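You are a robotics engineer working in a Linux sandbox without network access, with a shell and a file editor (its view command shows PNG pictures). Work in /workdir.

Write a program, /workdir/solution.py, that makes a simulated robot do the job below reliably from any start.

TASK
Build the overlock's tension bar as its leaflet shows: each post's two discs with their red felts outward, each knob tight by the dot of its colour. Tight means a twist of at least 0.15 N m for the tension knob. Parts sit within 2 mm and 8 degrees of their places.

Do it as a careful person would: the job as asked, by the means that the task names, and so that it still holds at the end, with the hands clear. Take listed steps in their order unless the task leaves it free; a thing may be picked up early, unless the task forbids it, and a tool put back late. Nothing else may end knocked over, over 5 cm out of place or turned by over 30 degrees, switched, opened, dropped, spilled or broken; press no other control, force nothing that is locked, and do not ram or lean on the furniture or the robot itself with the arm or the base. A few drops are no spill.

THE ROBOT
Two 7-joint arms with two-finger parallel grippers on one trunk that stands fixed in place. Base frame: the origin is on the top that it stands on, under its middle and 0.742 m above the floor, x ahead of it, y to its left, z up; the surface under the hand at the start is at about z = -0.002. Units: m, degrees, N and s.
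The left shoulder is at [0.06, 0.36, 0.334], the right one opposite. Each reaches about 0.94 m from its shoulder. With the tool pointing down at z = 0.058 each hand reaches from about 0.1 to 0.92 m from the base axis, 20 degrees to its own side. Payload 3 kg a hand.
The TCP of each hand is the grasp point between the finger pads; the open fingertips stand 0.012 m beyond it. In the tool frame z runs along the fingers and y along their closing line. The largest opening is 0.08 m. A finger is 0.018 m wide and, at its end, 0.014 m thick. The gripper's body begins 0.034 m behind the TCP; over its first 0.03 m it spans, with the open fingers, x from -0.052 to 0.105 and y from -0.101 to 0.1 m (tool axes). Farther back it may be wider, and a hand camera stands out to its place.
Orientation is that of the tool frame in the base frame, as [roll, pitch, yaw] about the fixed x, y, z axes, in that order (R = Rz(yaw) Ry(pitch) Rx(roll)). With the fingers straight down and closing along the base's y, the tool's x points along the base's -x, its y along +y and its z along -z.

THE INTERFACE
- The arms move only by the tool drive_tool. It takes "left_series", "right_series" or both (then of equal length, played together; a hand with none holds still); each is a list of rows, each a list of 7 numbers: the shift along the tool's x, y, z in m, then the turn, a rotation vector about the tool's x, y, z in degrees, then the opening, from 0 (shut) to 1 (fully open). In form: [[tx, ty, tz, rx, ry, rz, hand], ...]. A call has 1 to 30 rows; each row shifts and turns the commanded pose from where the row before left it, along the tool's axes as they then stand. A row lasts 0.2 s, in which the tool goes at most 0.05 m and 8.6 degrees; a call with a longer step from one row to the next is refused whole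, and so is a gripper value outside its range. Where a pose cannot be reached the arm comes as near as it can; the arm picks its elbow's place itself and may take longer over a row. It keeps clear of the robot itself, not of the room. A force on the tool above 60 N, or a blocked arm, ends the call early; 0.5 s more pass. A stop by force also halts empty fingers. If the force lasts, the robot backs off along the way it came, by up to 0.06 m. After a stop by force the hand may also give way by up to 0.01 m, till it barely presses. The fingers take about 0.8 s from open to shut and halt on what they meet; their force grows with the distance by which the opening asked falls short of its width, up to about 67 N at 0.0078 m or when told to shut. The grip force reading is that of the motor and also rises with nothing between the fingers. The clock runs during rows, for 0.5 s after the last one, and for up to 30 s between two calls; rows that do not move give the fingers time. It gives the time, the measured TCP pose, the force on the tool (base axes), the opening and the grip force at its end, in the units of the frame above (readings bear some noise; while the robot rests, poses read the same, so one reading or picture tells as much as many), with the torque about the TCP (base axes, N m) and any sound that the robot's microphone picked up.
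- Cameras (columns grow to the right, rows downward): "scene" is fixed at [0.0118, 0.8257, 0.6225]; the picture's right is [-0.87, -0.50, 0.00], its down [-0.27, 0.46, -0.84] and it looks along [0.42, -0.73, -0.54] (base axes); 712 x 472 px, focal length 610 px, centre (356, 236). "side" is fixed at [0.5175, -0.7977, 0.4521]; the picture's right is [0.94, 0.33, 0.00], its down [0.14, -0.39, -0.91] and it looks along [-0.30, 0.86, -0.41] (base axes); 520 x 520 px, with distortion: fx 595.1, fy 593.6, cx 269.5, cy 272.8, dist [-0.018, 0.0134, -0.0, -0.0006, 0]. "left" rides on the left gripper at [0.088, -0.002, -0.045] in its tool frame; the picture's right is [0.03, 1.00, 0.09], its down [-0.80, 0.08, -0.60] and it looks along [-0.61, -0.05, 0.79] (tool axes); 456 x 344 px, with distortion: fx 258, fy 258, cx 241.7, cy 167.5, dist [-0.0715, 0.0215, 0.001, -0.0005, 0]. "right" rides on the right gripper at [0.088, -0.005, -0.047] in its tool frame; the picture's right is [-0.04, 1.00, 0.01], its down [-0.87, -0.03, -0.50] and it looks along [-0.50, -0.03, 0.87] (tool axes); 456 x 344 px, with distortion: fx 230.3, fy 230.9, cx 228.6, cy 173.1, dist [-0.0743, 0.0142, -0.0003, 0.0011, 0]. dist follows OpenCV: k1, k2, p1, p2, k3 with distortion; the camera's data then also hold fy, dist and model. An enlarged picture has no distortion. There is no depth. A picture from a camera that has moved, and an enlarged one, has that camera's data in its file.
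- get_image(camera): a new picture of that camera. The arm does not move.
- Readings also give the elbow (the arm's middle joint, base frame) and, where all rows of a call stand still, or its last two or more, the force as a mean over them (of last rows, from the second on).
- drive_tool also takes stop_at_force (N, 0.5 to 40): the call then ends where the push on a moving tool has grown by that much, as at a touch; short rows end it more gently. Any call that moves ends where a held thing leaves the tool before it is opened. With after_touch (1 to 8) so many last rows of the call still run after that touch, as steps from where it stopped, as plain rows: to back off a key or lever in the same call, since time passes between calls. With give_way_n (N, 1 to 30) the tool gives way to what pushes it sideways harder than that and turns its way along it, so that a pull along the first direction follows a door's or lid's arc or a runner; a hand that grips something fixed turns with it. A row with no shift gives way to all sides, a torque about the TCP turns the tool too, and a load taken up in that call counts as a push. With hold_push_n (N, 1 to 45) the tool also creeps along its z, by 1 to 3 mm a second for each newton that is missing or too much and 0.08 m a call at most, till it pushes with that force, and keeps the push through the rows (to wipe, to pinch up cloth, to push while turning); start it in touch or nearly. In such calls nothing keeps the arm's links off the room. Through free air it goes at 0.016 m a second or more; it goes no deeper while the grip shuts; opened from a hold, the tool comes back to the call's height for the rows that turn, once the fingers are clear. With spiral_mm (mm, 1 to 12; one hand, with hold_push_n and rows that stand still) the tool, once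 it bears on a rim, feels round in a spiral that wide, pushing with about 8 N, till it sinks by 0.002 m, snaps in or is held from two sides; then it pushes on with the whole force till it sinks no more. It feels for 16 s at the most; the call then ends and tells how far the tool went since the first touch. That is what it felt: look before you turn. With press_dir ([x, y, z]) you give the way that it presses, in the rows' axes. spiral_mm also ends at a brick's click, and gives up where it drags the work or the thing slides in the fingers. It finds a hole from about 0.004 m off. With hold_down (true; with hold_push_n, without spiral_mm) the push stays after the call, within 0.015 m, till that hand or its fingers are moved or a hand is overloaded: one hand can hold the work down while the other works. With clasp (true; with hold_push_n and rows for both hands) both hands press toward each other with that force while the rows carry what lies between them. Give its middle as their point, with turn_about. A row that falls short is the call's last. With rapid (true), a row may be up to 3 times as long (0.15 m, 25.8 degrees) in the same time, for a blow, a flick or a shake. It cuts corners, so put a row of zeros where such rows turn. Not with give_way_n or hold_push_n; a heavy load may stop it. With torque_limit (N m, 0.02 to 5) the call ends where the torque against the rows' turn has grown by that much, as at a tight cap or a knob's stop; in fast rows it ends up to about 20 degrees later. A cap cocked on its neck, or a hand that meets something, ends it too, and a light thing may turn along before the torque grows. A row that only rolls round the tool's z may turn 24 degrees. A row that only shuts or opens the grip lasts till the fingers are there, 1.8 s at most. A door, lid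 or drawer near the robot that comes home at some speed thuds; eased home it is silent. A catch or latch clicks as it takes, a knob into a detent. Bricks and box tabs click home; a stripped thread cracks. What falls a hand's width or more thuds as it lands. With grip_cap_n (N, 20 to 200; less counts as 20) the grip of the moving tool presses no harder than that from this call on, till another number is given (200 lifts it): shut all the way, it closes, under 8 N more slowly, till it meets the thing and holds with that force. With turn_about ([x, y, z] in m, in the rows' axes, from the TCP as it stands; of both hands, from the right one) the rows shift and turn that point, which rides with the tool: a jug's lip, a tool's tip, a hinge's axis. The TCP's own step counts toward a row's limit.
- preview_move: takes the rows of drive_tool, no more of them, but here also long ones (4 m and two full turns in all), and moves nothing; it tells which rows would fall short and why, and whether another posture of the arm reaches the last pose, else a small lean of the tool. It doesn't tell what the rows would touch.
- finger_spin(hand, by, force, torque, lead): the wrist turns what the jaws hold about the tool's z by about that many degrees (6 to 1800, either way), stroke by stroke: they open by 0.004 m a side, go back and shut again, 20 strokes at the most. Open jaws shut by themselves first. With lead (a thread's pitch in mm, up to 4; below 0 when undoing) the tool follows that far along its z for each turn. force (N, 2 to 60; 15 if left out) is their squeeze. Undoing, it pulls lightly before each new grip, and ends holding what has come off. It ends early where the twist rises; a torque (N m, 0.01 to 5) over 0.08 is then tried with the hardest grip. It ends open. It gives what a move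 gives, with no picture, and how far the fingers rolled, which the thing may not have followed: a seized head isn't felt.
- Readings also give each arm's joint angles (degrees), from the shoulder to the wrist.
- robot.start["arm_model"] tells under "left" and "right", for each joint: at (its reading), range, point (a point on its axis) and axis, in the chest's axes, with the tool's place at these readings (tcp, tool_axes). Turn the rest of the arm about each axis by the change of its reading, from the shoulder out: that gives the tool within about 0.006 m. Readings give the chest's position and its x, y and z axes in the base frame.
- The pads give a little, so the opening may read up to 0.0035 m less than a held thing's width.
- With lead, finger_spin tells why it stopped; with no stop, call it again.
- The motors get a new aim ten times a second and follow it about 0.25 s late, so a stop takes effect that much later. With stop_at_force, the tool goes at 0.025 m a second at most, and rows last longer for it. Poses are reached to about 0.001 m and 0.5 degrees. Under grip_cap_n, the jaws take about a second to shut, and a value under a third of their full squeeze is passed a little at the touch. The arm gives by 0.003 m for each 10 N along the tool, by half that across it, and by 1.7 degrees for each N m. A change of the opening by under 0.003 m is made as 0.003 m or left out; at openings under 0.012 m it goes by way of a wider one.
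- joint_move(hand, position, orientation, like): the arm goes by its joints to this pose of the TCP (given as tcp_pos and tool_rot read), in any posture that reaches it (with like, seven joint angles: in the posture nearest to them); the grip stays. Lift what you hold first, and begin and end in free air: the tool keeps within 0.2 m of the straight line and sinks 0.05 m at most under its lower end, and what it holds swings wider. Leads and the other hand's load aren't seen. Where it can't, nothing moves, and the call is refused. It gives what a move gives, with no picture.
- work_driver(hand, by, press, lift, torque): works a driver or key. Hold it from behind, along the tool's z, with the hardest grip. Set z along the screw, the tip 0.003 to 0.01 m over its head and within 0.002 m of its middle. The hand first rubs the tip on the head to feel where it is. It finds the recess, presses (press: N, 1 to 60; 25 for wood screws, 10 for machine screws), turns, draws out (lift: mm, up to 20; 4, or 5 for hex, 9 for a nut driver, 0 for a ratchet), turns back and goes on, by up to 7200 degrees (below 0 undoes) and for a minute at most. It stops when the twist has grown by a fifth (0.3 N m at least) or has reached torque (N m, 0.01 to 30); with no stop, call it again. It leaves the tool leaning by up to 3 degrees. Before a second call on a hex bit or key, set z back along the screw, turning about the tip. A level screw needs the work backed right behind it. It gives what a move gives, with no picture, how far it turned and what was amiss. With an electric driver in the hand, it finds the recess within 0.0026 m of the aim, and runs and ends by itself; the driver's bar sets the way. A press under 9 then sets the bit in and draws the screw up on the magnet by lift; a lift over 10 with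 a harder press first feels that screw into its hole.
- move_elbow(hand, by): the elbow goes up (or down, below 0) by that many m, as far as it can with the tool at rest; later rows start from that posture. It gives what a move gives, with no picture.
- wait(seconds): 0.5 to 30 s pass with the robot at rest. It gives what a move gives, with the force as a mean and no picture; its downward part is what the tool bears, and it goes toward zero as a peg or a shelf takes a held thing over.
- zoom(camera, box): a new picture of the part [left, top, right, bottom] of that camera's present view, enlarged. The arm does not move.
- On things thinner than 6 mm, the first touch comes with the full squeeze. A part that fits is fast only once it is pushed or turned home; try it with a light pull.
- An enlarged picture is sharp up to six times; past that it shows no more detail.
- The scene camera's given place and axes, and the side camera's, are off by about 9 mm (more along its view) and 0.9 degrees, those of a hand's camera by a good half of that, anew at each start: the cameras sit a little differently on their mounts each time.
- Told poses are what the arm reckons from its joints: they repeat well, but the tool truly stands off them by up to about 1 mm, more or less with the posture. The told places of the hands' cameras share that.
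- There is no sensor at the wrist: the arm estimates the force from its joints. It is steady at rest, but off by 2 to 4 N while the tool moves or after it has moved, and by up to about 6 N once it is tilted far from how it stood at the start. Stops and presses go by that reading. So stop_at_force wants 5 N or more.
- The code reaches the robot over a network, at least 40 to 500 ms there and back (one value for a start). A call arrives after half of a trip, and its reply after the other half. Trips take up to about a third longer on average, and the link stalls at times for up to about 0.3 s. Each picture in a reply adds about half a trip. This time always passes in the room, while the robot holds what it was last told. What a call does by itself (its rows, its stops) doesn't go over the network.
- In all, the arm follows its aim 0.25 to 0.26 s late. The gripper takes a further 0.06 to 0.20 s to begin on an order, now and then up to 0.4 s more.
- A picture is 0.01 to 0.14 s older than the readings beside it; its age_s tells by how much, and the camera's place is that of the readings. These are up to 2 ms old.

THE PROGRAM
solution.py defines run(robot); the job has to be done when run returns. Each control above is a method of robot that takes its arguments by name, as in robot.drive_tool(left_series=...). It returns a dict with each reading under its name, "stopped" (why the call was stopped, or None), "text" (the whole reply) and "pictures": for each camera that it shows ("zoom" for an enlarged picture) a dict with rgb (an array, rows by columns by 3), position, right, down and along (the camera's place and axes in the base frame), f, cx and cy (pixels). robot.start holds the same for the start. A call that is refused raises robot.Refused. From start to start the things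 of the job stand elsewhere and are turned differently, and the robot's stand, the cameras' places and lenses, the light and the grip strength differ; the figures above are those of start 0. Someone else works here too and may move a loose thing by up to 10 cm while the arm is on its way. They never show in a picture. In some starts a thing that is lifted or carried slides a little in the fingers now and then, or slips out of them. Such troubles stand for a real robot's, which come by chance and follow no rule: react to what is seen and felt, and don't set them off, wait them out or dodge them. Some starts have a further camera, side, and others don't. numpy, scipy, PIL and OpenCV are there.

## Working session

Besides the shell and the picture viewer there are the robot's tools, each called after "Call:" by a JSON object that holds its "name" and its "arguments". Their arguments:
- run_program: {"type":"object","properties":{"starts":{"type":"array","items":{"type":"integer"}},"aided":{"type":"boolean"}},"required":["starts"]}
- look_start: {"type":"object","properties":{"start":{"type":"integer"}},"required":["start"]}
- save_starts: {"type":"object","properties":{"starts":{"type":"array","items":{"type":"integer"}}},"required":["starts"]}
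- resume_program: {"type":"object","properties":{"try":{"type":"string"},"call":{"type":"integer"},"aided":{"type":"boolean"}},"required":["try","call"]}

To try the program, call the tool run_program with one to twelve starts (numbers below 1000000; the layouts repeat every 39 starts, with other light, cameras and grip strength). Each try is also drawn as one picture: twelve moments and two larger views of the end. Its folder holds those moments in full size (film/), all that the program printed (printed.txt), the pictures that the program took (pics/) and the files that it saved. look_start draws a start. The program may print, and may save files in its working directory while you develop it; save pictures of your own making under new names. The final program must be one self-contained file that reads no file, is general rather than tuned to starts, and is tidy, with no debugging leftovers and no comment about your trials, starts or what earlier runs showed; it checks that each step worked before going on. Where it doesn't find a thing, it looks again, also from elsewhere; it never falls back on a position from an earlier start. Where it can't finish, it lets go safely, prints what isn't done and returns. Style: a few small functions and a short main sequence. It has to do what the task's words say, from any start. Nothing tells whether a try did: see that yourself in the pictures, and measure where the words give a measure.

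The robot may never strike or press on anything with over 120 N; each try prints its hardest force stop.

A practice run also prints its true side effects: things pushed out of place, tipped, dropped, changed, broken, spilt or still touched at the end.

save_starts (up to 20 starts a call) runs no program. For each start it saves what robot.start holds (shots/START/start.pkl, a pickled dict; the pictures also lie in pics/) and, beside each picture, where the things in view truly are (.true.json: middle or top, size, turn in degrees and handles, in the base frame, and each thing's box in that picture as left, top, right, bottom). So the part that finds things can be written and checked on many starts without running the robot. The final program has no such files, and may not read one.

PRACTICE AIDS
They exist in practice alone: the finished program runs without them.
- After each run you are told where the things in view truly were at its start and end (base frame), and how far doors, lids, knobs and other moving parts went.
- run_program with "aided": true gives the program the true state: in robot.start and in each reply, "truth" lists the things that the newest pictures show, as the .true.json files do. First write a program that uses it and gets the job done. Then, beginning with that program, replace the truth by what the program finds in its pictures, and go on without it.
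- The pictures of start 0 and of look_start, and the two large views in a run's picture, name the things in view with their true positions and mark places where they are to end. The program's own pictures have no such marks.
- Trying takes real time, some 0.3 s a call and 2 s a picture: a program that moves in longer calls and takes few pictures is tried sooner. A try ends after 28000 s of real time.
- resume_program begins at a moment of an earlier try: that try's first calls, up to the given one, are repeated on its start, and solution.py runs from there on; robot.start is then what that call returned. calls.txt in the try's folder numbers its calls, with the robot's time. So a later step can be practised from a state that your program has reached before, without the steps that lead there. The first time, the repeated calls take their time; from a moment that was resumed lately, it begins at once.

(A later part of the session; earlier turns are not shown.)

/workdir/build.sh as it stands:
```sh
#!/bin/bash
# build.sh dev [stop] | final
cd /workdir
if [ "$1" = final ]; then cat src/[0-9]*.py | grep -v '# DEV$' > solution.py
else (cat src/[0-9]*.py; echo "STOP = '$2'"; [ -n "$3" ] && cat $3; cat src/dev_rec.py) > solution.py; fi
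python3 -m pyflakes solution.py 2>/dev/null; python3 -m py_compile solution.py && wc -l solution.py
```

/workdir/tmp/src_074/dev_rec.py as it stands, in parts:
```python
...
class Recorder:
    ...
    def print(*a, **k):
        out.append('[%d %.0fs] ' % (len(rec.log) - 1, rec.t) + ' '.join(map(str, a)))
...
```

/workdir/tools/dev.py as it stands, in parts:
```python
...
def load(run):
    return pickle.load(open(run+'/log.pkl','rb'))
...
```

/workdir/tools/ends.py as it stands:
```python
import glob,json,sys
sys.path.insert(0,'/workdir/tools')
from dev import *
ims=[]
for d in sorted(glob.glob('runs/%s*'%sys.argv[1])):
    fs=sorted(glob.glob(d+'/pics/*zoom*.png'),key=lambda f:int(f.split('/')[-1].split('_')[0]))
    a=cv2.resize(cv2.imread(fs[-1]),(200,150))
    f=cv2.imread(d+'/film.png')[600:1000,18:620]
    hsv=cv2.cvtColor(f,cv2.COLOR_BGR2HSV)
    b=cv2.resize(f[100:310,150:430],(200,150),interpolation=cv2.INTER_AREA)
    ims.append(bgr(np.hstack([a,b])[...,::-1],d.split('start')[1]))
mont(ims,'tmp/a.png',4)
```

Call:
{"name": "run_program", "arguments": {"starts": [2028,2029,2030,2031,2032,2033,2034,2035,2036,2037,2038,2039]}}

```text
start 2028: the program ran to its end; ended at 1590 s after 791 calls; force stops 0; side effects: none; picture: runs/075_start2028/film.png
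truly, at the start (base frame, m): tension bar middle [0.214, 0.026, 0.028], turned 81.0 degrees; tension disc middle [0.351, -0.134, 0.017], turned -83.0 degrees; tension disc middle [0.439, -0.117, 0.017], turned 107.0 degrees; needle spring middle [0.391, 0.36, 0.014], turned -153.0 degrees; tension disc middle [0.449, -0.168, 0.017], turned -70.0 degrees; tension disc middle [0.361, -0.185, 0.017], turned 99.0 degrees; needle spring middle [0.234, 0.327, 0.014], turned 43.0 degrees; tension disc middle [0.371, -0.237, 0.017], turned -80.0 degrees; tension disc middle [0.46, -0.219, 0.017], turned -91.0 degrees; looper spring middle [0.227, 0.255, 0.014], turned -56.0 degrees; tension disc middle [0.469, -0.27, 0.017], turned 97.0 degrees; tension disc middle [0.381, -0.287, 0.017], turned -86.0 degrees; looper spring middle [0.455, -0.312, 0.006], turned 19.0 degrees; tension knob middle [0.34, 0.347, 0.015], turned -105.0 degrees; tension knob middle [0.356, 0.299, 0.015], turned 167.0 degrees; tension knob middle [0.282, 0.378, 0.015], turned 3.0 degrees
truly, at the end (base frame, m): tension bar middle [0.211, 0.028, 0.028], turned 79.0 degrees; tension disc middle [0.19, -0.062, 0.029], turned -168.0 degrees; tension disc middle [0.213, 0.06, 0.033], turned -144.0 degrees; needle spring middle [0.202, -0.001, 0.043], turned 28.0 degrees; tension disc middle [0.225, 0.12, 0.029], turned 39.0 degrees; tension disc middle [0.191, -0.063, 0.033], turned 5.0 degrees; needle spring middle [0.191, -0.063, 0.043], turned 59.0 degrees; tension disc middle [0.202, -0.002, 0.029], turned -166.0 degrees; tension disc middle [0.226, 0.12, 0.033], turned 8.0 degrees; looper spring middle [0.225, 0.12, 0.043], turned -36.0 degrees; tension disc middle [0.213, 0.059, 0.029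], turned -137.0 degrees; tension disc middle [0.202, -0.002, 0.033], turned 14.0 degrees; looper spring middle [0.213, 0.059, 0.043], turned 146.0 degrees; tension knob middle [0.191, -0.063, 0.061], turned -74.0 degrees; tension knob middle [0.202, -0.002, 0.061], turned -37.0 degrees; tension knob middle [0.214, 0.059, 0.061], turned 100.0 degrees
the black spring on the yellow post: it lies differently
the yellow knob on the yellow post: the left arm stopped: stopped in row 4 (left hand): the held thing left the tool; the commanded pose is now the measured one

start 2029: the program ran to its end; ended at 1404 s after 687 calls; force stops 0; side effects: none; picture: runs/075_start2029/film.png
truly, at the start (base frame, m): tension bar middle [0.357, 0.027, 0.025], turned 19.0 degrees; tension disc middle [0.366, -0.109, 0.014], turned 96.0 degrees; tension disc middle [0.454, -0.086, 0.014], turned -69.0 degrees; needle spring middle [0.373, 0.476, 0.011], turned 123.0 degrees; tension disc middle [0.468, -0.137, 0.014], turned 79.0 degrees; tension disc middle [0.38, -0.159, 0.014], turned 97.0 degrees; needle spring middle [0.263, 0.34, 0.011], turned 11.0 degrees; tension disc middle [0.393, -0.209, 0.014], turned -78.0 degrees; tension disc middle [0.481, -0.187, 0.014], turned 88.0 degrees; looper spring middle [0.238, 0.312, 0.011], turned 134.0 degrees; tension disc middle [0.494, -0.237, 0.014], turned -60.0 degrees; tension disc middle [0.406, -0.259, 0.014], turned -85.0 degrees; looper spring middle [0.373, -0.315, 0.003], turned 39.0 degrees; tension knob middle [0.317, 0.403, 0.013], turned -24.0 degrees; tension knob middle [0.428, -0.082, 0.013], turned 36.0 degrees; tension knob middle [0.413, 0.309, 0.013], turned 106.0 degrees
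truly, at the end (base frame, m): tension bar middle [0.352, 0.029, 0.025], turned 16.0 degrees; tension disc middle [0.262, 0.005, 0.027], turned 118.0 degrees; tension disc middle [0.381, 0.04, 0.031], turned 39.0 degrees; needle spring middle [0.321, 0.023, 0.041], turned 47.0 degrees; tension disc middle [0.321, 0.022, 0.027], turned 112.0 degrees; tension disc middle [0.321, 0.023, 0.031], turned 127.0 degrees; needle spring middle [0.262, 0.005, 0.041], turned -62.0 degrees; tension disc middle [0.441, 0.058, 0.027], turned -19.0 degrees; tension disc middle [0.44, 0.057, 0.031], turned 130.0 degrees; looper spring middle [0.44, 0.057, 0.041], turned 75.0 degrees; tension disc middle [0.381, 0.04, 0.027], turned -12.0 degrees; tension disc middle [0.262, 0.005, 0.031], turned -40.0 degrees; looper spring middle [0.381, 0.04, 0.041], turned 84.0 degrees; tension knob middle [0.262, 0.006, 0.058], turned 169.0 degrees; tension knob middle [0.322, 0.023, 0.058], turned 142.0 degrees; tension knob middle [0.381, 0.04, 0.058], turned 124.0 degrees

start 2030: the program ran to its end; ended at 2018 s after 893 calls; force stops 0; side effects: none; picture: runs/075_start2030/film.png
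truly, at the start (base frame, m): tension bar middle [0.264, 0.065, 0.024], turned -10.0 degrees; tension disc middle [0.347, -0.141, 0.013], turned -69.0 degrees; tension disc middle [0.432, -0.114, 0.013], turned -78.0 degrees; needle spring middle [0.3, 0.398, 0.01], turned 50.0 degrees; tension disc middle [0.449, -0.163, 0.013], turned 121.0 degrees; tension disc middle [0.363, -0.191, 0.013], turned -68.0 degrees; needle spring middle [0.249, 0.416, 0.01], turned -152.0 degrees; tension disc middle [0.379, -0.24, 0.013], turned 113.0 degrees; tension disc middle [0.465, -0.212, 0.013], turned -71.0 degrees; looper spring middle [0.238, 0.262, 0.01], turned 171.0 degrees; tension disc middle [0.481, -0.262, 0.013], turned 103.0 degrees; tension disc middle [0.396, -0.29, 0.013], turned 128.0 degrees; looper spring middle [0.198, 0.292, 0.01], turned -159.0 degrees; tension knob middle [0.251, 0.369, 0.011], turned -5.0 degrees; tension knob middle [0.294, 0.453, 0.011], turned -43.0 degrees; tension knob middle [0.468, -0.286, 0.011], turned 119.0 degrees
truly, at the end (base frame, m): tension bar middle [0.265, 0.061, 0.024], turned -10.0 degrees; tension disc middle [0.357, 0.048, 0.026], turned 91.0 degrees; tension disc middle [0.296, 0.058, 0.03], turned -77.0 degrees; needle spring middle [0.174, 0.081, 0.04], turned 77.0 degrees; tension disc middle [0.296, 0.059, 0.026], turned 126.0 degrees; tension disc middle [0.174, 0.081, 0.03], turned -65.0 degrees; needle spring middle [0.235, 0.07, 0.04], turned -32.0 degrees; tension disc middle [0.174, 0.081, 0.026], turned -77.0 degrees; tension disc middle [0.235, 0.07, 0.03], turned -51.0 degrees; looper spring middle [0.296, 0.059, 0.04], turned 98.0 degrees; tension disc middle [0.235, 0.07, 0.026], turned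 123.0 degrees; tension disc middle [0.358, 0.048, 0.03], turned 148.0 degrees; looper spring middle [0.357, 0.048, 0.04], turned 102.0 degrees; tension knob middle [0.174, 0.081, 0.057], turned -17.0 degrees; tension knob middle [0.235, 0.07, 0.057], turned 129.0 degrees; tension knob middle [0.296, 0.059, 0.057], turned -120.0 degrees
the lower disc on the yellow post: it slipped out of the fingers
the lower disc on the blue post: something keeps the fingers from it
the lower disc on the blue post: something keeps the fingers from it
the white spring on the green post: it slipped out of the fingers
the white spring on the blue post: it had to be stood upright first

start 2031: the program ran to its end; ended at 1475 s after 723 calls; force stops 0; side effects: none; picture: runs/075_start2031/film.png
truly, at the start (base frame, m): tension bar middle [0.25, 0.09, 0.028], turned 6.0 degrees; tension disc middle [0.352, -0.217, 0.016], turned -91.0 degrees; tension disc middle [0.442, -0.222, 0.016], turned -83.0 degrees; needle spring middle [0.226, 0.269, 0.013], turned -43.0 degrees; tension disc middle [0.439, -0.274, 0.016], turned -99.0 degrees; tension disc middle [0.349, -0.269, 0.016], turned -101.0 degrees; needle spring middle [0.347, 0.314, 0.013], turned -96.0 degrees; tension disc middle [0.346, -0.321, 0.016], turned 85.0 degrees; tension disc middle [0.436, -0.326, 0.016], turned -109.0 degrees; looper spring middle [0.372, 0.178, 0.013], turned -53.0 degrees; tension disc middle [0.433, -0.377, 0.016], turned 90.0 degrees; tension disc middle [0.343, -0.373, 0.016], turned 107.0 degrees; looper spring middle [0.3, -0.418, 0.005], turned 57.0 degrees; tension knob middle [0.409, 0.23, 0.015], turned 148.0 degrees; tension knob middle [0.348,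 0.223, 0.015], turned 23.0 degrees; tension knob middle [0.292, 0.281, 0.015], turned 51.0 degrees
truly, at the end (base frame, m): tension bar middle [0.249, 0.088, 0.028], turned 7.0 degrees; tension disc middle [0.156, 0.081, 0.029], turned -83.0 degrees; tension disc middle [0.341, 0.102, 0.033], turned -26.0 degrees; needle spring middle [0.217, 0.087, 0.043], turned -62.0 degrees; tension disc middle [0.279, 0.095, 0.029], turned -61.0 degrees; tension disc middle [0.217, 0.088, 0.033], turned -166.0 degrees; needle spring middle [0.156, 0.08, 0.043], turned -121.0 degrees; tension disc middle [0.217, 0.087, 0.029], turned 47.0 degrees; tension disc middle [0.279, 0.095, 0.033], turned -64.0 degrees; looper spring middle [0.28, 0.095, 0.043], turned -60.0 degrees; tension disc middle [0.34, 0.102, 0.029], turned 142.0 degrees; tension disc middle [0.156, 0.081, 0.033], turned -6.0 degrees; looper spring middle [0.341, 0.102, 0.043], turned -25.0 degrees; tension knob middle [0.156, 0.081, 0.06], turned -135.0 degrees; tension knob middle [0.217, 0.088, 0.06], turned 113.0 degrees; tension knob middle [0.279, 0.095, 0.06], turned 124.0 degrees

start 2032: the program ran to its end; ended at 1393 s after 715 calls; force stops 0; side effects: none; picture: runs/075_start2032/film.png
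truly, at the start (base frame, m): tension bar middle [0.274, 0.033, 0.025], turned -73.0 degrees; tension disc middle [0.376, -0.134, 0.013], turned 78.0 degrees; tension disc middle [0.463, -0.115, 0.013], turned -76.0 degrees; needle spring middle [0.24, 0.23, 0.01], turned 114.0 degrees; tension disc middle [0.475, -0.166, 0.013], turned -95.0 degrees; tension disc middle [0.387, -0.185, 0.013], turned 93.0 degrees; needle spring middle [0.291, 0.297, 0.01], turned -88.0 degrees; tension disc middle [0.399, -0.236, 0.013], turned 106.0 degrees; tension disc middle [0.486, -0.216, 0.013], turned 90.0 degrees; looper spring middle [0.261, 0.339, 0.01], turned -128.0 degrees; tension disc middle [0.498, -0.267, 0.013], turned -85.0 degrees; tension disc middle [0.41, -0.287, 0.013], turned -61.0 degrees; looper spring middle [0.438, -0.321, 0.002], turned -4.0 degrees; tension knob middle [0.31, 0.403, 0.012], turned 13.0 degrees; tension knob middle [0.402, 0.247, 0.012], turned -120.0 degrees; tension knob middle [0.329, 0.241, 0.012], turned 120.0 degrees
truly, at the end (base frame, m): tension bar middle [0.272, 0.031, 0.025], turned -73.0 degrees; tension disc middle [0.247, 0.121, 0.026], turned -160.0 degrees; tension disc middle [0.301, -0.056, 0.03], turned -138.0 degrees; needle spring middle [0.247, 0.121, 0.04], turned -169.0 degrees; tension disc middle [0.302, -0.057, 0.026], turned -152.0 degrees; tension disc middle [0.247, 0.121, 0.03], turned -140.0 degrees; needle spring middle [0.265, 0.062, 0.04], turned -8.0 degrees; tension disc middle [0.265, 0.061, 0.026], turned -117.0 degrees; tension disc middle [0.284, 0.003, 0.03], turned 47.0 degrees; looper spring middle [0.301, -0.056, 0.04], turned 85.0 degrees; tension disc middle [0.284, 0.002, 0.026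], turned -128.0 degrees; tension disc middle [0.265, 0.061, 0.03], turned 61.0 degrees; looper spring middle [0.283, 0.002, 0.04], turned -32.0 degrees; tension knob middle [0.247, 0.121, 0.057], turned -161.0 degrees; tension knob middle [0.265, 0.062, 0.057], turned 128.0 degrees; tension knob middle [0.284, 0.003, 0.057], turned 120.0 degrees

start 2033: the program ran to its end; ended at 1715 s after 849 calls; force stops 0; side effects: none; picture: runs/075_start2033/film.png
truly, at the start (base frame, m): tension bar middle [0.332, 0.037, 0.021], turned -103.0 degrees; tension disc middle [0.252, 0.414, 0.009], turned -72.0 degrees; tension disc middle [0.334, 0.453, 0.009], turned -64.0 degrees; needle spring middle [0.518, -0.069, -0.002], turned -149.0 degrees; tension disc middle [0.356, 0.406, 0.009], turned -81.0 degrees; tension disc middle [0.275, 0.367, 0.009], turned -71.0 degrees; needle spring middle [0.474, -0.283, 0.006], turned 101.0 degrees; tension disc middle [0.297, 0.32, 0.009], turned -73.0 degrees; tension disc middle [0.378, 0.358, 0.009], turned 110.0 degrees; looper spring middle [0.343, -0.3, 0.006], turned 76.0 degrees; tension disc middle [0.401, 0.312, 0.009], turned -70.0 degrees; tension disc middle [0.319, 0.273, 0.009], turned 133.0 degrees; looper spring middle [0.433, -0.146, 0.006], turned -114.0 degrees; tension knob middle [0.515, -0.201, 0.008], turned 3.0 degrees; tension knob middle [0.404, -0.197, 0.008], turned 178.0 degrees; tension knob middle [0.444, -0.228, 0.008], turned 63.0 degrees
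truly, at the end (base frame, m): tension bar middle [0.331, 0.018, 0.021], turned -155.0 degrees; tension disc middle [0.416, 0.055, 0.022], turned 48.0 degrees; tension disc middle [0.304, 0.002, 0.026], turned 2.0 degrees; needle spring middle [0.36, 0.028, 0.036], turned -42.0 degrees; tension disc middle [0.304, 0.002, 0.022], turned -27.0 degrees; tension disc middle [0.416, 0.055, 0.026], turned -87.0 degrees; needle spring middle [0.416, 0.055, 0.036], turned 138.0 degrees; tension disc middle [0.247, -0.024, 0.022], turned -115.0 degrees; tension disc middle [0.247, -0.024, 0.026], turned -88.0 degrees; looper spring middle [0.247, -0.024, 0.036], turned -65.0 degrees; tension disc middle [0.36, 0.028, 0.022], turned -75.0 degrees; tension disc middle [0.36, 0.028, 0.026], turned 136.0 degrees; looper spring middle [0.304, 0.002, 0.036], turned -85.0 degrees; tension knob middle [0.416, 0.054, 0.054], turned 141.0 degrees; tension knob middle [0.36, 0.028, 0.054], turned 130.0 degrees; tension knob middle [0.304, 0.002, 0.054], turned -151.0 degrees
the lower disc on the yellow post: the right arm stopped: stopped in row 7 (right hand): the held thing left the tool; the commanded pose is now the measured one
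the yellow knob on the yellow post: it lies differently
the red knob on the red post: the right arm stopped: stopped in row 6 (right hand): the held thing left the tool; the commanded pose is now the measured one
the red knob on the red post: the bar is no longer where it was
the blue knob on the blue post: the bar is no longer where it was

start 2034: the program ran to its end; ended at 1526 s after 698 calls; force stops 0; side effects: none; picture: runs/075_start2034/film.png
truly, at the start (base frame, m): tension bar middle [0.259, -0.081, 0.025], turned -178.0 degrees; tension disc middle [0.38, 0.34, 0.014], turned -111.0 degrees; tension disc middle [0.468, 0.323, 0.014], turned 77.0 degrees; needle spring middle [0.229, -0.217, 0.011], turned 175.0 degrees; tension disc middle [0.459, 0.273, 0.014], turned 86.0 degrees; tension disc middle [0.37, 0.289, 0.014], turned 86.0 degrees; needle spring middle [0.271, -0.395, 0.003], turned -17.0 degrees; tension disc middle [0.361, 0.238, 0.014], turned 76.0 degrees; tension disc middle [0.45, 0.222, 0.014], turned -113.0 degrees; looper spring middle [0.28, -0.276, 0.011], turned 66.0 degrees; tension disc middle [0.441, 0.171, 0.014], turned 58.0 degrees; tension disc middle [0.352, 0.187, 0.014], turned -84.0 degrees; looper spring middle [0.273, -0.316, 0.011], turned 5.0 degrees; tension knob middle [0.34, -0.379, 0.012], turned 136.0 degrees; tension knob middle [0.369, -0.299, 0.012], turned 10.0 degrees; tension knob middle [0.319, -0.204, 0.012], turned 57.0 degrees
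truly, at the end (base frame, m): tension bar middle [0.258, -0.079, 0.025], turned -179.0 degrees; tension disc middle [0.227, -0.083, 0.027], turned -156.0 degrees; tension disc middle [0.165, -0.084, 0.031], turned 32.0 degrees; needle spring middle [0.351, -0.079, 0.041], turned -154.0 degrees; tension disc middle [0.351, -0.079, 0.027], turned 60.0 degrees; tension disc middle [0.351, -0.08, 0.031], turned 59.0 degrees; needle spring middle [0.29, -0.081, 0.041], turned -111.0 degrees; tension disc middle [0.289, -0.081, 0.027], turned 47.0 degrees; tension disc middle [0.227, -0.083, 0.031], turned -144.0 degrees; looper spring middle [0.165, -0.084, 0.041], turned 113.0 degrees; tension disc middle [0.165, -0.084, 0.027], turned 44.0 degrees; tension disc middle [0.289, -0.081, 0.031], turned -99.0 degrees; looper spring middle [0.227, -0.083, 0.041], turned 36.0 degrees; tension knob middle [0.351, -0.079, 0.058], turned 176.0 degrees; tension knob middle [0.289, -0.081, 0.058], turned -167.0 degrees; tension knob middle [0.227, -0.082, 0.058], turned -166.0 degrees
the black spring on the yellow post: it lies differently

start 2035: the program ran to its end; ended at 1679 s after 846 calls; force stops 0; side effects: none; picture: runs/075_start2035/film.png
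truly, at the start (base frame, m): tension bar middle [0.249, 0.087, 0.024], turned -83.0 degrees; tension disc middle [0.236, 0.466, 0.013], turned 62.0 degrees; tension disc middle [0.324, 0.444, 0.013], turned 83.0 degrees; needle spring middle [0.302, -0.179, 0.01], turned -63.0 degrees; tension disc middle [0.311, 0.394, 0.013], turned 98.0 degrees; tension disc middle [0.223, 0.416, 0.013], turned -123.0 degrees; needle spring middle [0.317, -0.088, 0.002], turned -90.0 degrees; tension disc middle [0.21, 0.366, 0.013], turned 65.0 degrees; tension disc middle [0.297, 0.343, 0.013], turned 86.0 degrees; looper spring middle [0.272, -0.103, 0.002], turned -107.0 degrees; tension disc middle [0.283, 0.293, 0.013], turned 67.0 degrees; tension disc middle [0.196, 0.316, 0.013], turned -108.0 degrees; looper spring middle [0.405, -0.149, 0.01], turned 27.0 degrees; tension knob middle [0.445, -0.123, 0.011], turned -54.0 degrees; tension knob middle [0.345, -0.146, 0.011], turned 3.0 degrees; tension knob middle [0.452, -0.286, 0.011], turned -138.0 degrees
truly, at the end (base frame, m): tension bar middle [0.247, 0.094, 0.024], turned -80.0 degrees; tension disc middle [0.266, 0.003, 0.025], turned 32.0 degrees; tension disc middle [0.256, 0.065, 0.029], turned -132.0 degrees; needle spring middle [0.235, 0.187, 0.039], turned -55.0 degrees; tension disc middle [0.245, 0.125, 0.025], turned -160.0 degrees; tension disc middle [0.246, 0.125, 0.029], turned -103.0 degrees; needle spring middle [0.246, 0.125, 0.039], turned -15.0 degrees; tension disc middle [0.256, 0.065, 0.025], turned 78.0 degrees; tension disc middle [0.235, 0.186, 0.029], turned 156.0 degrees; looper spring middle [0.266, 0.003, 0.039], turned -171.0 degrees; tension disc middle [0.235, 0.187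, 0.025], turned 135.0 degrees; tension disc middle [0.266, 0.003, 0.029], turned -58.0 degrees; looper spring middle [0.256, 0.064, 0.039], turned 141.0 degrees; tension knob middle [0.235, 0.186, 0.057], turned -170.0 degrees; tension knob middle [0.245, 0.125, 0.057], turned 177.0 degrees; tension knob middle [0.256, 0.064, 0.057], turned 164.0 degrees
tightening the blue knob: it got away from the fingers
tightening the blue knob: the bar is no longer where it was

start 2036: the program ran to its end; ended at 1760 s after 931 calls; force stops 0; side effects: none; picture: runs/075_start2036/film.png
truly, at the start (base frame, m): tension bar middle [0.211, 0.11, 0.027], turned -82.0 degrees; tension disc middle [0.216, 0.483, 0.015], turned 68.0 degrees; tension disc middle [0.303, 0.465, 0.015], turned -105.0 degrees; needle spring middle [0.264, -0.286, 0.012], turned -75.0 degrees; tension disc middle [0.293, 0.414, 0.015], turned 83.0 degrees; tension disc middle [0.205, 0.432, 0.015], turned 94.0 degrees; needle spring middle [0.361, -0.248, 0.012], turned 161.0 degrees; tension disc middle [0.194, 0.381, 0.015], turned -110.0 degrees; tension disc middle [0.282, 0.363, 0.015], turned 83.0 degrees; looper spring middle [0.263, -0.204, 0.012], turned 105.0 degrees; tension disc middle [0.271, 0.311, 0.015], turned -128.0 degrees; tension disc middle [0.183, 0.33, 0.015], turned 69.0 degrees; looper spring middle [0.258, -0.143, 0.012], turned 63.0 degrees; tension knob middle [0.435, -0.24, 0.014], turned 141.0 degrees; tension knob middle [0.441, -0.097, 0.006], turned -89.0 degrees; tension knob middle [0.424, -0.284, 0.014], turned 87.0 degrees
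truly, at the end (base frame, m): tension bar middle [0.212, 0.104, 0.027], turned -84.0 degrees; tension disc middle [0.205, 0.197, 0.028], turned 43.0 degrees; tension disc middle [0.218, 0.074, 0.032], turned -152.0 degrees; needle spring middle [0.212, 0.135, 0.042], turned -105.0 degrees; tension disc middle [0.211, 0.136, 0.028], turned 59.0 degrees; tension disc middle [0.206, 0.197, 0.032], turned 101.0 degrees; needle spring middle [0.205, 0.197, 0.042], turned 132.0 degrees; tension disc middle [0.224, 0.012, 0.032], turned -151.0 degrees; tension disc middle [0.224, 0.012, 0.028], turned -49.0 degrees; looper spring middle [0.218, 0.074, 0.042], turned 71.0 degrees; tension disc middle [0.212, 0.135, 0.032], turned 91.0 degrees; looper spring middle [0.224, 0.012, 0.042], turned 9.0 degrees; tension knob middle [0.205, 0.197, 0.06], turned -141.0 degrees; tension knob middle [0.212, 0.135, 0.06], turned 170.0 degrees; tension knob middle [0.218, 0.073, 0.06], turned -21.0 degrees; tension knob middle [0.224, 0.012, 0.06], turned 99.0 degrees
the lower disc on the green post: it slipped out of the fingers
the black spring on the yellow post: the right arm stopped: stopped in row 7 (right hand): the held thing left the tool; the commanded pose is now the measured one
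the black spring on the red post: this is a white spring

start 2037: the program ran to its end; ended at 1485 s after 738 calls; force stops 0; side effects: none; picture: runs/075_start2037/film.png
truly, at the start (base frame, m): tension bar middle [0.266, 0.019, 0.024], turned -26.0 degrees; tension disc middle [0.292, 0.362, 0.013], turned 102.0 degrees; tension disc middle [0.382, 0.367, 0.013], turned -67.0 degrees; needle spring middle [0.493, -0.298, 0.01], turned -23.0 degrees; tension disc middle [0.385, 0.316, 0.013], turned 107.0 degrees; tension disc middle [0.296, 0.31, 0.013], turned -61.0 degrees; needle spring middle [0.35, -0.19, 0.01], turned 29.0 degrees; tension disc middle [0.299, 0.258, 0.013], turned -79.0 degrees; tension disc middle [0.389, 0.264, 0.013], turned 107.0 degrees; looper spring middle [0.407, -0.17, 0.01], turned 35.0 degrees; tension disc middle [0.392, 0.212, 0.013], turned 93.0 degrees; tension disc middle [0.303, 0.206, 0.013], turned -99.0 degrees; looper spring middle [0.333, -0.259, 0.01], turned 165.0 degrees; tension knob middle [0.449, -0.17, 0.011], turned -34.0 degrees; tension knob middle [0.452, -0.304, 0.011], turned 145.0 degrees; tension knob middle [0.479, -0.221, 0.011], turned -42.0 degrees
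truly, at the end (base frame, m): tension bar middle [0.265, 0.019, 0.024], turned -25.0 degrees; tension disc middle [0.35, -0.018, 0.026], turned -163.0 degrees; tension disc middle [0.351, -0.018, 0.03], turned -156.0 degrees; needle spring middle [0.239, 0.035, 0.04], turned 12.0 degrees; tension disc middle [0.239, 0.035, 0.026], turned 22.0 degrees; tension disc middle [0.238, 0.035, 0.03], turned -116.0 degrees; needle spring middle [0.182, 0.061, 0.04], turned 18.0 degrees; tension disc middle [0.182, 0.061, 0.026], turned -138.0 degrees; tension disc middle [0.295, 0.009, 0.03], turned 22.0 degrees; looper spring middle [0.295, 0.009, 0.04], turned 53.0 degrees; tension disc middle [0.295, 0.008, 0.026], turned 23.0 degrees; tension disc middle [0.182, 0.061, 0.03], turned -138.0 degrees; looper spring middle [0.35, -0.018, 0.04], turned -119.0 degrees; tension knob middle [0.182, 0.062, 0.057], turned 63.0 degrees; tension knob middle [0.238, 0.035, 0.057], turned -128.0 degrees; tension knob middle [0.295, 0.009, 0.057], turned 86.0 degrees

start 2038: the program ran to its end; ended at 1537 s after 712 calls; force stops 0; side effects: none; picture: runs/075_start2038/film.png
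truly, at the start (base frame, m): tension bar middle [0.423, 0.02, 0.023], turned -108.0 degrees; tension disc middle [0.429, 0.35, 0.011], turned 91.0 degrees; tension disc middle [0.518, 0.335, 0.011], turned 67.0 degrees; needle spring middle [0.245, -0.18, 0.008], turned 85.0 degrees; tension disc middle [0.509, 0.283, 0.011], turned 87.0 degrees; tension disc middle [0.42, 0.299, 0.011], turned 68.0 degrees; needle spring middle [0.258, -0.217, 0.008], turned 88.0 degrees; tension disc middle [0.411, 0.247, 0.011], turned 72.0 degrees; tension disc middle [0.5, 0.233, 0.011], turned 89.0 degrees; looper spring middle [0.303, -0.218, 0.008], turned 91.0 degrees; tension disc middle [0.492, 0.181, 0.011], turned -121.0 degrees; tension disc middle [0.402, 0.196, 0.011], turned -111.0 degrees; looper spring middle [0.434, -0.307, 0.0], turned 106.0 degrees; tension knob middle [0.418, -0.206, 0.01], turned -75.0 degrees; tension knob middle [0.35, -0.285, 0.01], turned -100.0 degrees; tension knob middle [0.346, -0.204, 0.01], turned -70.0 degrees
truly, at the end (base frame, m): tension bar middle [0.417, 0.023, 0.023], turned -110.0 degrees; tension disc middle [0.452, 0.109, 0.024], turned 117.0 degrees; tension disc middle [0.387, -0.065, 0.028], turned 85.0 degrees; needle spring middle [0.451, 0.109, 0.038], turned 173.0 degrees; tension disc middle [0.408, -0.008, 0.024], turned 127.0 degrees; tension disc middle [0.452, 0.108, 0.028], turned 106.0 degrees; needle spring middle [0.43, 0.051, 0.038], turned -157.0 degrees; tension disc middle [0.431, 0.051, 0.024], turned 111.0 degrees; tension disc middle [0.408, -0.007, 0.028], turned 130.0 degrees; looper spring middle [0.387, -0.066, 0.038], turned -171.0 degrees; tension disc middle [0.387, -0.065, 0.024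], turned -88.0 degrees; tension disc middle [0.43, 0.05, 0.028], turned -56.0 degrees; looper spring middle [0.409, -0.008, 0.038], turned -91.0 degrees; tension knob middle [0.452, 0.109, 0.055], turned 133.0 degrees; tension knob middle [0.43, 0.051, 0.055], turned 70.0 degrees; tension knob middle [0.409, -0.007, 0.055], turned 100.0 degrees

start 2039: the program ran to its end; ended at 1522 s after 722 calls; force stops 1, the hardest at 60 N; side effects: none; picture: runs/075_start2039/film.png
truly, at the start (base frame, m): tension bar middle [0.325, 0.015, 0.026], turned 95.0 degrees; tension disc middle [0.37, -0.168, 0.014], turned -75.0 degrees; tension disc middle [0.459, -0.157, 0.014], turned 80.0 degrees; needle spring middle [0.366, 0.337, 0.011], turned -161.0 degrees; tension disc middle [0.466, -0.209, 0.014], turned -88.0 degrees; tension disc middle [0.376, -0.22, 0.014], turned 89.0 degrees; needle spring middle [0.303, -0.228, 0.003], turned -45.0 degrees; tension disc middle [0.383, -0.272, 0.014], turned -101.0 degrees; tension disc middle [0.472, -0.261, 0.014], turned 103.0 degrees; looper spring middle [0.404, 0.31, 0.011], turned 100.0 degrees; tension disc middle [0.477, -0.312, 0.014], turned -99.0 degrees; tension disc middle [0.389, -0.323, 0.014], turned 101.0 degrees; looper spring middle [0.394, -0.366, 0.003], turned 31.0 degrees; tension knob middle [0.315, 0.326, 0.013], turned -22.0 degrees; tension knob middle [0.307, 0.365, 0.013], turned 10.0 degrees; tension knob middle [0.337, 0.278, 0.013], turned -26.0 degrees
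truly, at the end (base frame, m): tension bar middle [0.32, 0.016, 0.026], turned 95.0 degrees; tension disc middle [0.325, -0.077, 0.027], turned -147.0 degrees; tension disc middle [0.31, 0.108, 0.031], turned -143.0 degrees; needle spring middle [0.32, -0.015, 0.041], turned -111.0 degrees; tension disc middle [0.31, 0.109, 0.027], turned 53.0 degrees; tension disc middle [0.325, -0.077, 0.031], turned 20.0 degrees; needle spring middle [0.325, -0.077, 0.041], turned -102.0 degrees; tension disc middle [0.32, -0.015, 0.027], turned 27.0 degrees; tension disc middle [0.32, -0.015, 0.031], turned -92.0 degrees; looper spring middle [0.31, 0.108, 0.041], turned -155.0 degrees; tension disc middle [0.315, 0.047, 0.027], turned 38.0 degrees; tension disc middle [0.315, 0.046, 0.031], turned -119.0 degrees; looper spring middle [0.315, 0.046, 0.041], turned 169.0 degrees; tension knob middle [0.325, -0.077, 0.059], turned -49.0 degrees; tension knob middle [0.32, -0.015, 0.059], turned 167.0 degrees; tension knob middle [0.315, 0.046, 0.059], turned 146.0 degrees
the white spring on the green post: it is no longer where it was
```

```bash
cd /workdir && python tools/ends.py 075 && cat > tmp/cin.py <<'E'
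import pickle,sys,numpy as np
L=pickle.load(open(sys.argv[1]+'/log.pkl','rb'))
def state(r,side):
    T=r.get('truth') or []
    bar=[t for t in T if t['name']=='tension bar']
    p=np.array(r[side+'_tcp_pos'])
    kn=[t for t in T if t['name']=='tension knob' and np.linalg.norm((np.array(t['centre'])-p)[:2])<0.02]
    if not bar: return 'bar ?'
    return 'bar %.0f'%bar[0]['yaw']+(' knob-bar %.0f'%((kn[0]['yaw']-bar[0]['yaw'])%360) if kn else '')
for i,(n,kw,r,_) in enumerate(L):
    if 'hold_push_n' in kw:
        side='left' if 'left_series' in kw else 'right'
        print(i,side,'push %.0f'%kw['hold_push_n'],'|',state(L[i-2][2],side),'|',state(L[i-1][2],side),'|',state(r,side),'| tz',[L[j][2][side+'_wrist_torque'][2] for j in (i-2,i-1,i,i+1)],'F',r[side+'_wrist_force'],L[i+1][2][side+'_wrist_force'],'dz %.1f'%(1000*(r[side+'_tcp_pos'][2]-L[i-1][2][side+'_tcp_pos'][2])))
E
for r in 2042 2047 2052; do python tmp/cin.py runs/072_start$r; done; awk '{print $4}' runs/075_start2033/calls.txt | uniq -c | awk '/finger_spin/{p=1} p{printf "%s%s ", $1, substr($2,1,1)}'
```

```text
603 left push 12 | bar -177 knob-bar 22 | bar -177 knob-bar 22 | bar -178 knob-bar 12 | tz [0.05, 0.07, 0.38, 0.09] F [-1.6, -0.5, 12.7] [-0.4, -2.4, -1.4] dz 0.0
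607 left push 12 | bar -178 knob-bar 12 | bar -178 knob-bar 12 | bar 176 knob-bar 6 | tz [0.16, 0.12, 0.34, 0.16] F [-0.3, -2.2, 10.7] [0.2, -1.8, -0.4] dz -0.1
611 left push 12 | bar 176 knob-bar 6 | bar 176 knob-bar 6 | bar 176 knob-bar 355 | tz [0.06, 0.01, 0.53, 0.07] F [-1.1, -1.5, 11.5] [-1.4, -1.8, -0.1] dz 0.1
676 left push 12 | bar 175 knob-bar 167 | bar 175 knob-bar 167 | bar 175 knob-bar 156 | tz [-0.03, -0.03, 0.22, -0.11] F [-3.2, 1.3, 12.0] [-0.2, -0.8, -0.5] dz 0.1
734 left push 12 | bar 173 knob-bar 52 | bar 173 knob-bar 52 | bar 172 knob-bar 42 | tz [-0.08, -0.11, 0.31, -0.01] F [-2.0, -1.2, 10.8] [-0.1, -2.4, -0.4] dz 0.1
738 left push 12 | bar 172 knob-bar 42 | bar 172 knob-bar 41 | bar 168 knob-bar 34 | tz [0.03, 0.03, 0.34, 0.07] F [-0.8, -2.2, 11.0] [-0.8, -1.2, -0.7] dz -0.1
742 left push 12 | bar 168 knob-bar 34 | bar 168 knob-bar 34 | bar 158 knob-bar 32 | tz [0.04, 0.01, 0.51, 0.16] F [-0.8, 0.9, 12.9] [-1.3, -2.0, 0.0] dz 0.0
814 left push 12 | bar 157 | bar 158 | bar 154 | tz [-0.04, 0.0, 0.51, 0.01] F [-2.0, -1.5, 12.9] [-0.9, -3.2, -1.2] dz -0.1
566 left push 16 | bar 71 knob-bar 186 | bar 71 knob-bar 186 | bar 71 knob-bar 175 | tz [-0.12, -0.04, 0.41, -0.01] F [-2.3, 1.4, 15.3] [0.2, -0.1, 0.4] dz -0.1
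625 right push 16 | bar 63 knob-bar 328 | bar 63 knob-bar 328 | bar 63 knob-bar 317 | tz [0.11, 0.06, 0.34, -0.04] F [-1.2, -0.8, 13.8] [-0.3, 0.3, 1.0] dz 0.0
701 right push 16 | bar 62 knob-bar 20 | bar 62 knob-bar 20 | bar 62 knob-bar 8 | tz [0.04, 0.1, 0.42, 0.1] F [-2.2, -3.3, 14.0] [-0.6, -1.5, 0.9] dz -0.1
705 right push 16 | bar 62 knob-bar 8 | bar 62 knob-bar 8 | bar 62 knob-bar 357 | tz [0.16, 0.22, 0.62, 0.06] F [-1.2, -1.5, 15.1] [-0.1, -0.5, 1.6] dz -0.1
758 right push 16 | bar 61 | bar 61 | bar 61 | tz [0.09, 0.09, 0.4, 0.06] F [-2.5, -3.6, 16.4] [-0.4, 0.3, 0.8] dz -0.1
537 right push 11 | bar -85 knob-bar 8 | bar -85 knob-bar 8 | bar -85 knob-bar 357 | tz [-0.05, 0.06, 0.36, -0.1] F [-0.1, -2.7, 10.1] [0.5, 0.0, -0.8] dz 0.0
594 left push 11 | bar -85 knob-bar 304 | bar -85 knob-bar 304 | bar -85 knob-bar 293 | tz [-0.19, -0.08, 0.18, -0.24] F [-3.7, 2.4, 10.4] [-1.1, 0.1, 1.2] dz 0.0
656 left push 11 | bar -87 knob-bar 225 | bar -87 knob-bar 225 | bar -87 knob-bar 214 | tz [-0.22, -0.16, 0.09, -0.28] F [-3.8, 3.3, 11.5] [-0.9, -0.2, 0.3] dz 0.0
706 left push 11 | bar -87 | bar -87 | bar -87 | tz [-0.28, -0.45, 0.04, -0.31] F [-2.8, -0.4, 9.0] [-1.5, 1.0, 0.4] dz 0.0
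1f 1d 1z 1d 1f 1d 1z 1d 1f 1d 1z 10d 1p 1d 1z 1d 1z 4d 1z 1p 3d 1p 1d 4z 1d 5z 2d 1p 1d 5z 2d 6z 1d 1m 1j 2d 7z 1p 1d 1z 1d 1z 4d 1z 1p 1d 5z 2d 1z 6d 1z 2d 1z 1p 1d 5z 2d 1f 1d 1z 1d 1f 1d 1z 1d 1f 1d 1z 6d 1p 1d 1z 1d 1z 4d 1z 1p 1d 5z 2d 1z 2d 1z 2d 1z 1p 1d 5z 2d 1f 1d 1z 1d 1f 1d 1z 1d 1f 1d 1z 14d 1p 1d 1z 1d 1z 4d 1z 1p 1d 3z 1d 1z 1d 5z 1d 1p 1d 4z 2d 1z 2d 1z 2d 1z 1d 1p 1d 4z 2d 1f 1d 1z 1d 1f 1d 1z 1d 1f 1d 1z 11d 
```

View /workdir/tmp/a.png

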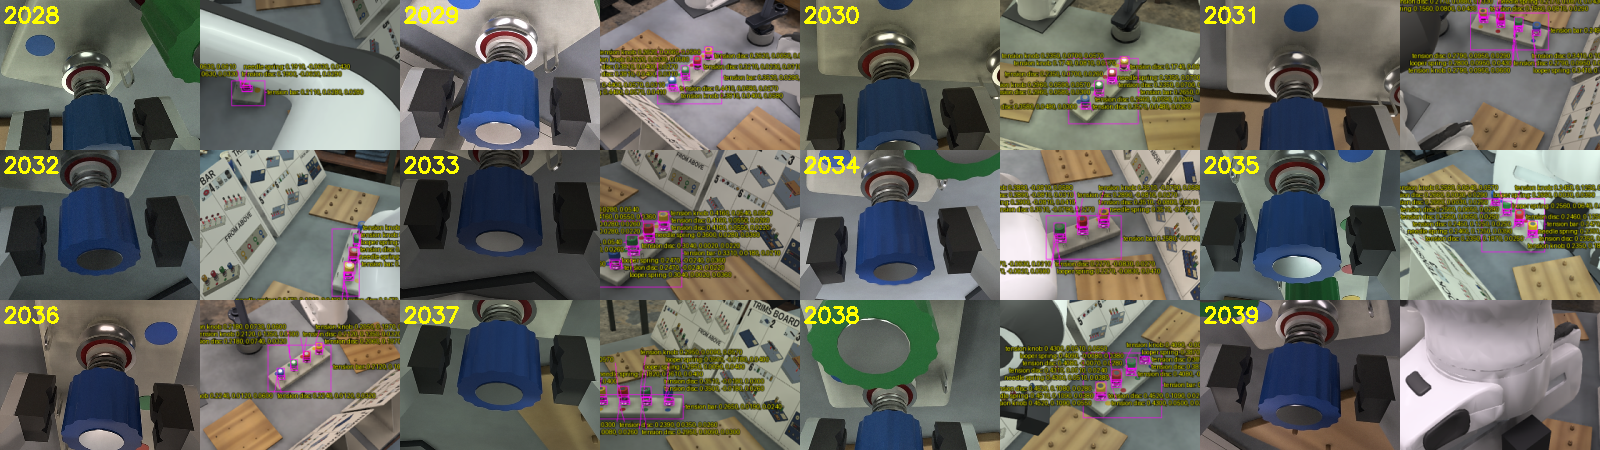

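```bash
cd /workdir && ./build.sh dev x
```

```text
1584 solution.py
```

Call:
{"name": "run_program", "arguments": {"starts": [2033,2039,2035], "aided": true}}

```text
start 2033: the program ran to its end; ended at 1715 s after 813 calls; force stops 0; side effects: none; picture: runs/076_start2033/film.png
truly, at the start (base frame, m): tension bar middle [0.332, 0.037, 0.021], turned -103.0 degrees; tension disc middle [0.252, 0.414, 0.009], turned -72.0 degrees; tension disc middle [0.334, 0.453, 0.009], turned -64.0 degrees; needle spring middle [0.518, -0.069, -0.002], turned -149.0 degrees; tension disc middle [0.356, 0.406, 0.009], turned -81.0 degrees; tension disc middle [0.275, 0.367, 0.009], turned -71.0 degrees; needle spring middle [0.474, -0.283, 0.006], turned 101.0 degrees; tension disc middle [0.297, 0.32, 0.009], turned -73.0 degrees; tension disc middle [0.378, 0.358, 0.009], turned 110.0 degrees; looper spring middle [0.343, -0.3, 0.006], turned 76.0 degrees; tension disc middle [0.401, 0.312, 0.009], turned -70.0 degrees; tension disc middle [0.319, 0.273, 0.009], turned 133.0 degrees; looper spring middle [0.433, -0.146, 0.006], turned -114.0 degrees; tension knob middle [0.515, -0.201, 0.008], turned 3.0 degrees; tension knob middle [0.404, -0.197, 0.008], turned 178.0 degrees; tension knob middle [0.444, -0.228, 0.008], turned 63.0 degrees
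truly, at the end (base frame, m): tension bar middle [0.354, -0.111, 0.021], turned 137.0 degrees; tension disc middle [0.42, -0.177, 0.022], turned -19.0 degrees; tension disc middle [0.374, -0.134, 0.026], turned -21.0 degrees; needle spring middle [0.374, -0.134, 0.036], turned -111.0 degrees; tension disc middle [0.284, -0.05, 0.022], turned 85.0 degrees; tension disc middle [0.42, -0.177, 0.026], turned -144.0 degrees; needle spring middle [0.419, -0.177, 0.036], turned 69.0 degrees; tension disc middle [0.374, -0.134, 0.022], turned -155.0 degrees; tension disc middle [0.284, -0.05, 0.026], turned -156.0 degrees; looper spring middle [0.284, -0.05, 0.036], turned -87.0 degrees; tension disc middle [0.329, -0.093, 0.022], turned -153.0 degrees; tension disc middle [0.329, -0.092, 0.026], turned 68.0 degrees; looper spring middle [0.329, -0.092, 0.036], turned -143.0 degrees; tension knob middle [0.419, -0.177, 0.054], turned 144.0 degrees; tension knob middle [0.374, -0.135, 0.054], turned 48.0 degrees; tension knob middle [0.329, -0.092, 0.054], turned 144.0 degrees
real 3071 s [813 1715s] DONE

start 2039: the program ran to its end; ended at 1550 s after 722 calls; force stops 0; side effects: none; picture: runs/076_start2039/film.png
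truly, at the start (base frame, m): tension bar middle [0.325, 0.015, 0.026], turned 95.0 degrees; tension disc middle [0.37, -0.168, 0.014], turned -75.0 degrees; tension disc middle [0.459, -0.157, 0.014], turned 80.0 degrees; needle spring middle [0.366, 0.337, 0.011], turned -161.0 degrees; tension disc middle [0.466, -0.209, 0.014], turned -88.0 degrees; tension disc middle [0.376, -0.22, 0.014], turned 89.0 degrees; needle spring middle [0.303, -0.228, 0.003], turned -45.0 degrees; tension disc middle [0.383, -0.272, 0.014], turned -101.0 degrees; tension disc middle [0.472, -0.261, 0.014], turned 103.0 degrees; looper spring middle [0.404, 0.31, 0.011], turned 100.0 degrees; tension disc middle [0.477, -0.312, 0.014], turned -99.0 degrees; tension disc middle [0.389, -0.323, 0.014], turned 101.0 degrees; looper spring middle [0.394, -0.366, 0.003], turned 31.0 degrees; tension knob middle [0.315, 0.326, 0.013], turned -22.0 degrees; tension knob middle [0.307, 0.365, 0.013], turned 10.0 degrees; tension knob middle [0.337, 0.278, 0.013], turned -26.0 degrees
truly, at the end (base frame, m): tension bar middle [0.321, 0.015, 0.026], turned 94.0 degrees; tension disc middle [0.324, -0.078, 0.027], turned -147.0 degrees; tension disc middle [0.312, 0.107, 0.031], turned -142.0 degrees; needle spring middle [0.32, -0.016, 0.041], turned -82.0 degrees; tension disc middle [0.312, 0.108, 0.027], turned 51.0 degrees; tension disc middle [0.324, -0.078, 0.031], turned 19.0 degrees; needle spring middle [0.324, -0.078, 0.041], turned -104.0 degrees; tension disc middle [0.319, -0.017, 0.027], turned 25.0 degrees; tension disc middle [0.319, -0.016, 0.031], turned -96.0 degrees; looper spring middle [0.315, 0.046, 0.041], turned -63.0 degrees; tension disc middle [0.316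, 0.045, 0.027], turned 36.0 degrees; tension disc middle [0.316, 0.046, 0.031], turned -120.0 degrees; looper spring middle [0.312, 0.107, 0.041], turned 169.0 degrees; tension knob middle [0.323, -0.078, 0.059], turned -58.0 degrees; tension knob middle [0.32, -0.016, 0.059], turned 133.0 degrees; tension knob middle [0.316, 0.046, 0.059], turned 148.0 degrees
real 2661 s [722 1550s] DONE

start 2035: the program ran to its end; ended at 1591 s after 759 calls; force stops 0; side effects: none; picture: runs/076_start2035/film.png
truly, at the start (base frame, m): tension bar middle [0.249, 0.087, 0.024], turned -83.0 degrees; tension disc middle [0.236, 0.466, 0.013], turned 62.0 degrees; tension disc middle [0.324, 0.444, 0.013], turned 83.0 degrees; needle spring middle [0.302, -0.179, 0.01], turned -63.0 degrees; tension disc middle [0.311, 0.394, 0.013], turned 98.0 degrees; tension disc middle [0.223, 0.416, 0.013], turned -123.0 degrees; needle spring middle [0.317, -0.088, 0.002], turned -90.0 degrees; tension disc middle [0.21, 0.366, 0.013], turned 65.0 degrees; tension disc middle [0.297, 0.343, 0.013], turned 86.0 degrees; looper spring middle [0.272, -0.103, 0.002], turned -107.0 degrees; tension disc middle [0.283, 0.293, 0.013], turned 67.0 degrees; tension disc middle [0.196, 0.316, 0.013], turned -108.0 degrees; looper spring middle [0.405, -0.149, 0.01], turned 27.0 degrees; tension knob middle [0.445, -0.123, 0.011], turned -54.0 degrees; tension knob middle [0.345, -0.146, 0.011], turned 3.0 degrees; tension knob middle [0.452, -0.286, 0.011], turned -138.0 degrees
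truly, at the end (base frame, m): tension bar middle [0.251, 0.088, 0.024], turned -83.0 degrees; tension disc middle [0.265, -0.003, 0.025], turned 30.0 degrees; tension disc middle [0.265, -0.003, 0.029], turned -133.0 degrees; needle spring middle [0.243, 0.182, 0.039], turned -64.0 degrees; tension disc middle [0.25, 0.119, 0.025], turned -164.0 degrees; tension disc middle [0.251, 0.119, 0.029], turned -106.0 degrees; needle spring middle [0.25, 0.119, 0.039], turned 30.0 degrees; tension disc middle [0.258, 0.058, 0.025], turned 57.0 degrees; tension disc middle [0.244, 0.181, 0.029], turned 162.0 degrees; looper spring middle [0.265, -0.003, 0.039], turned -176.0 degrees; tension disc middle [0.243, 0.182, 0.025], turned 134.0 degrees; tension disc middle [0.258, 0.058, 0.029], turned -62.0 degrees; looper spring middle [0.258, 0.058, 0.039], turned 139.0 degrees; tension knob middle [0.243, 0.181, 0.057], turned -156.0 degrees; tension knob middle [0.251, 0.12, 0.057], turned -153.0 degrees; tension knob middle [0.258, 0.058, 0.057], turned 153.0 degrees
real 2656 s [759 1591s] DONE
```

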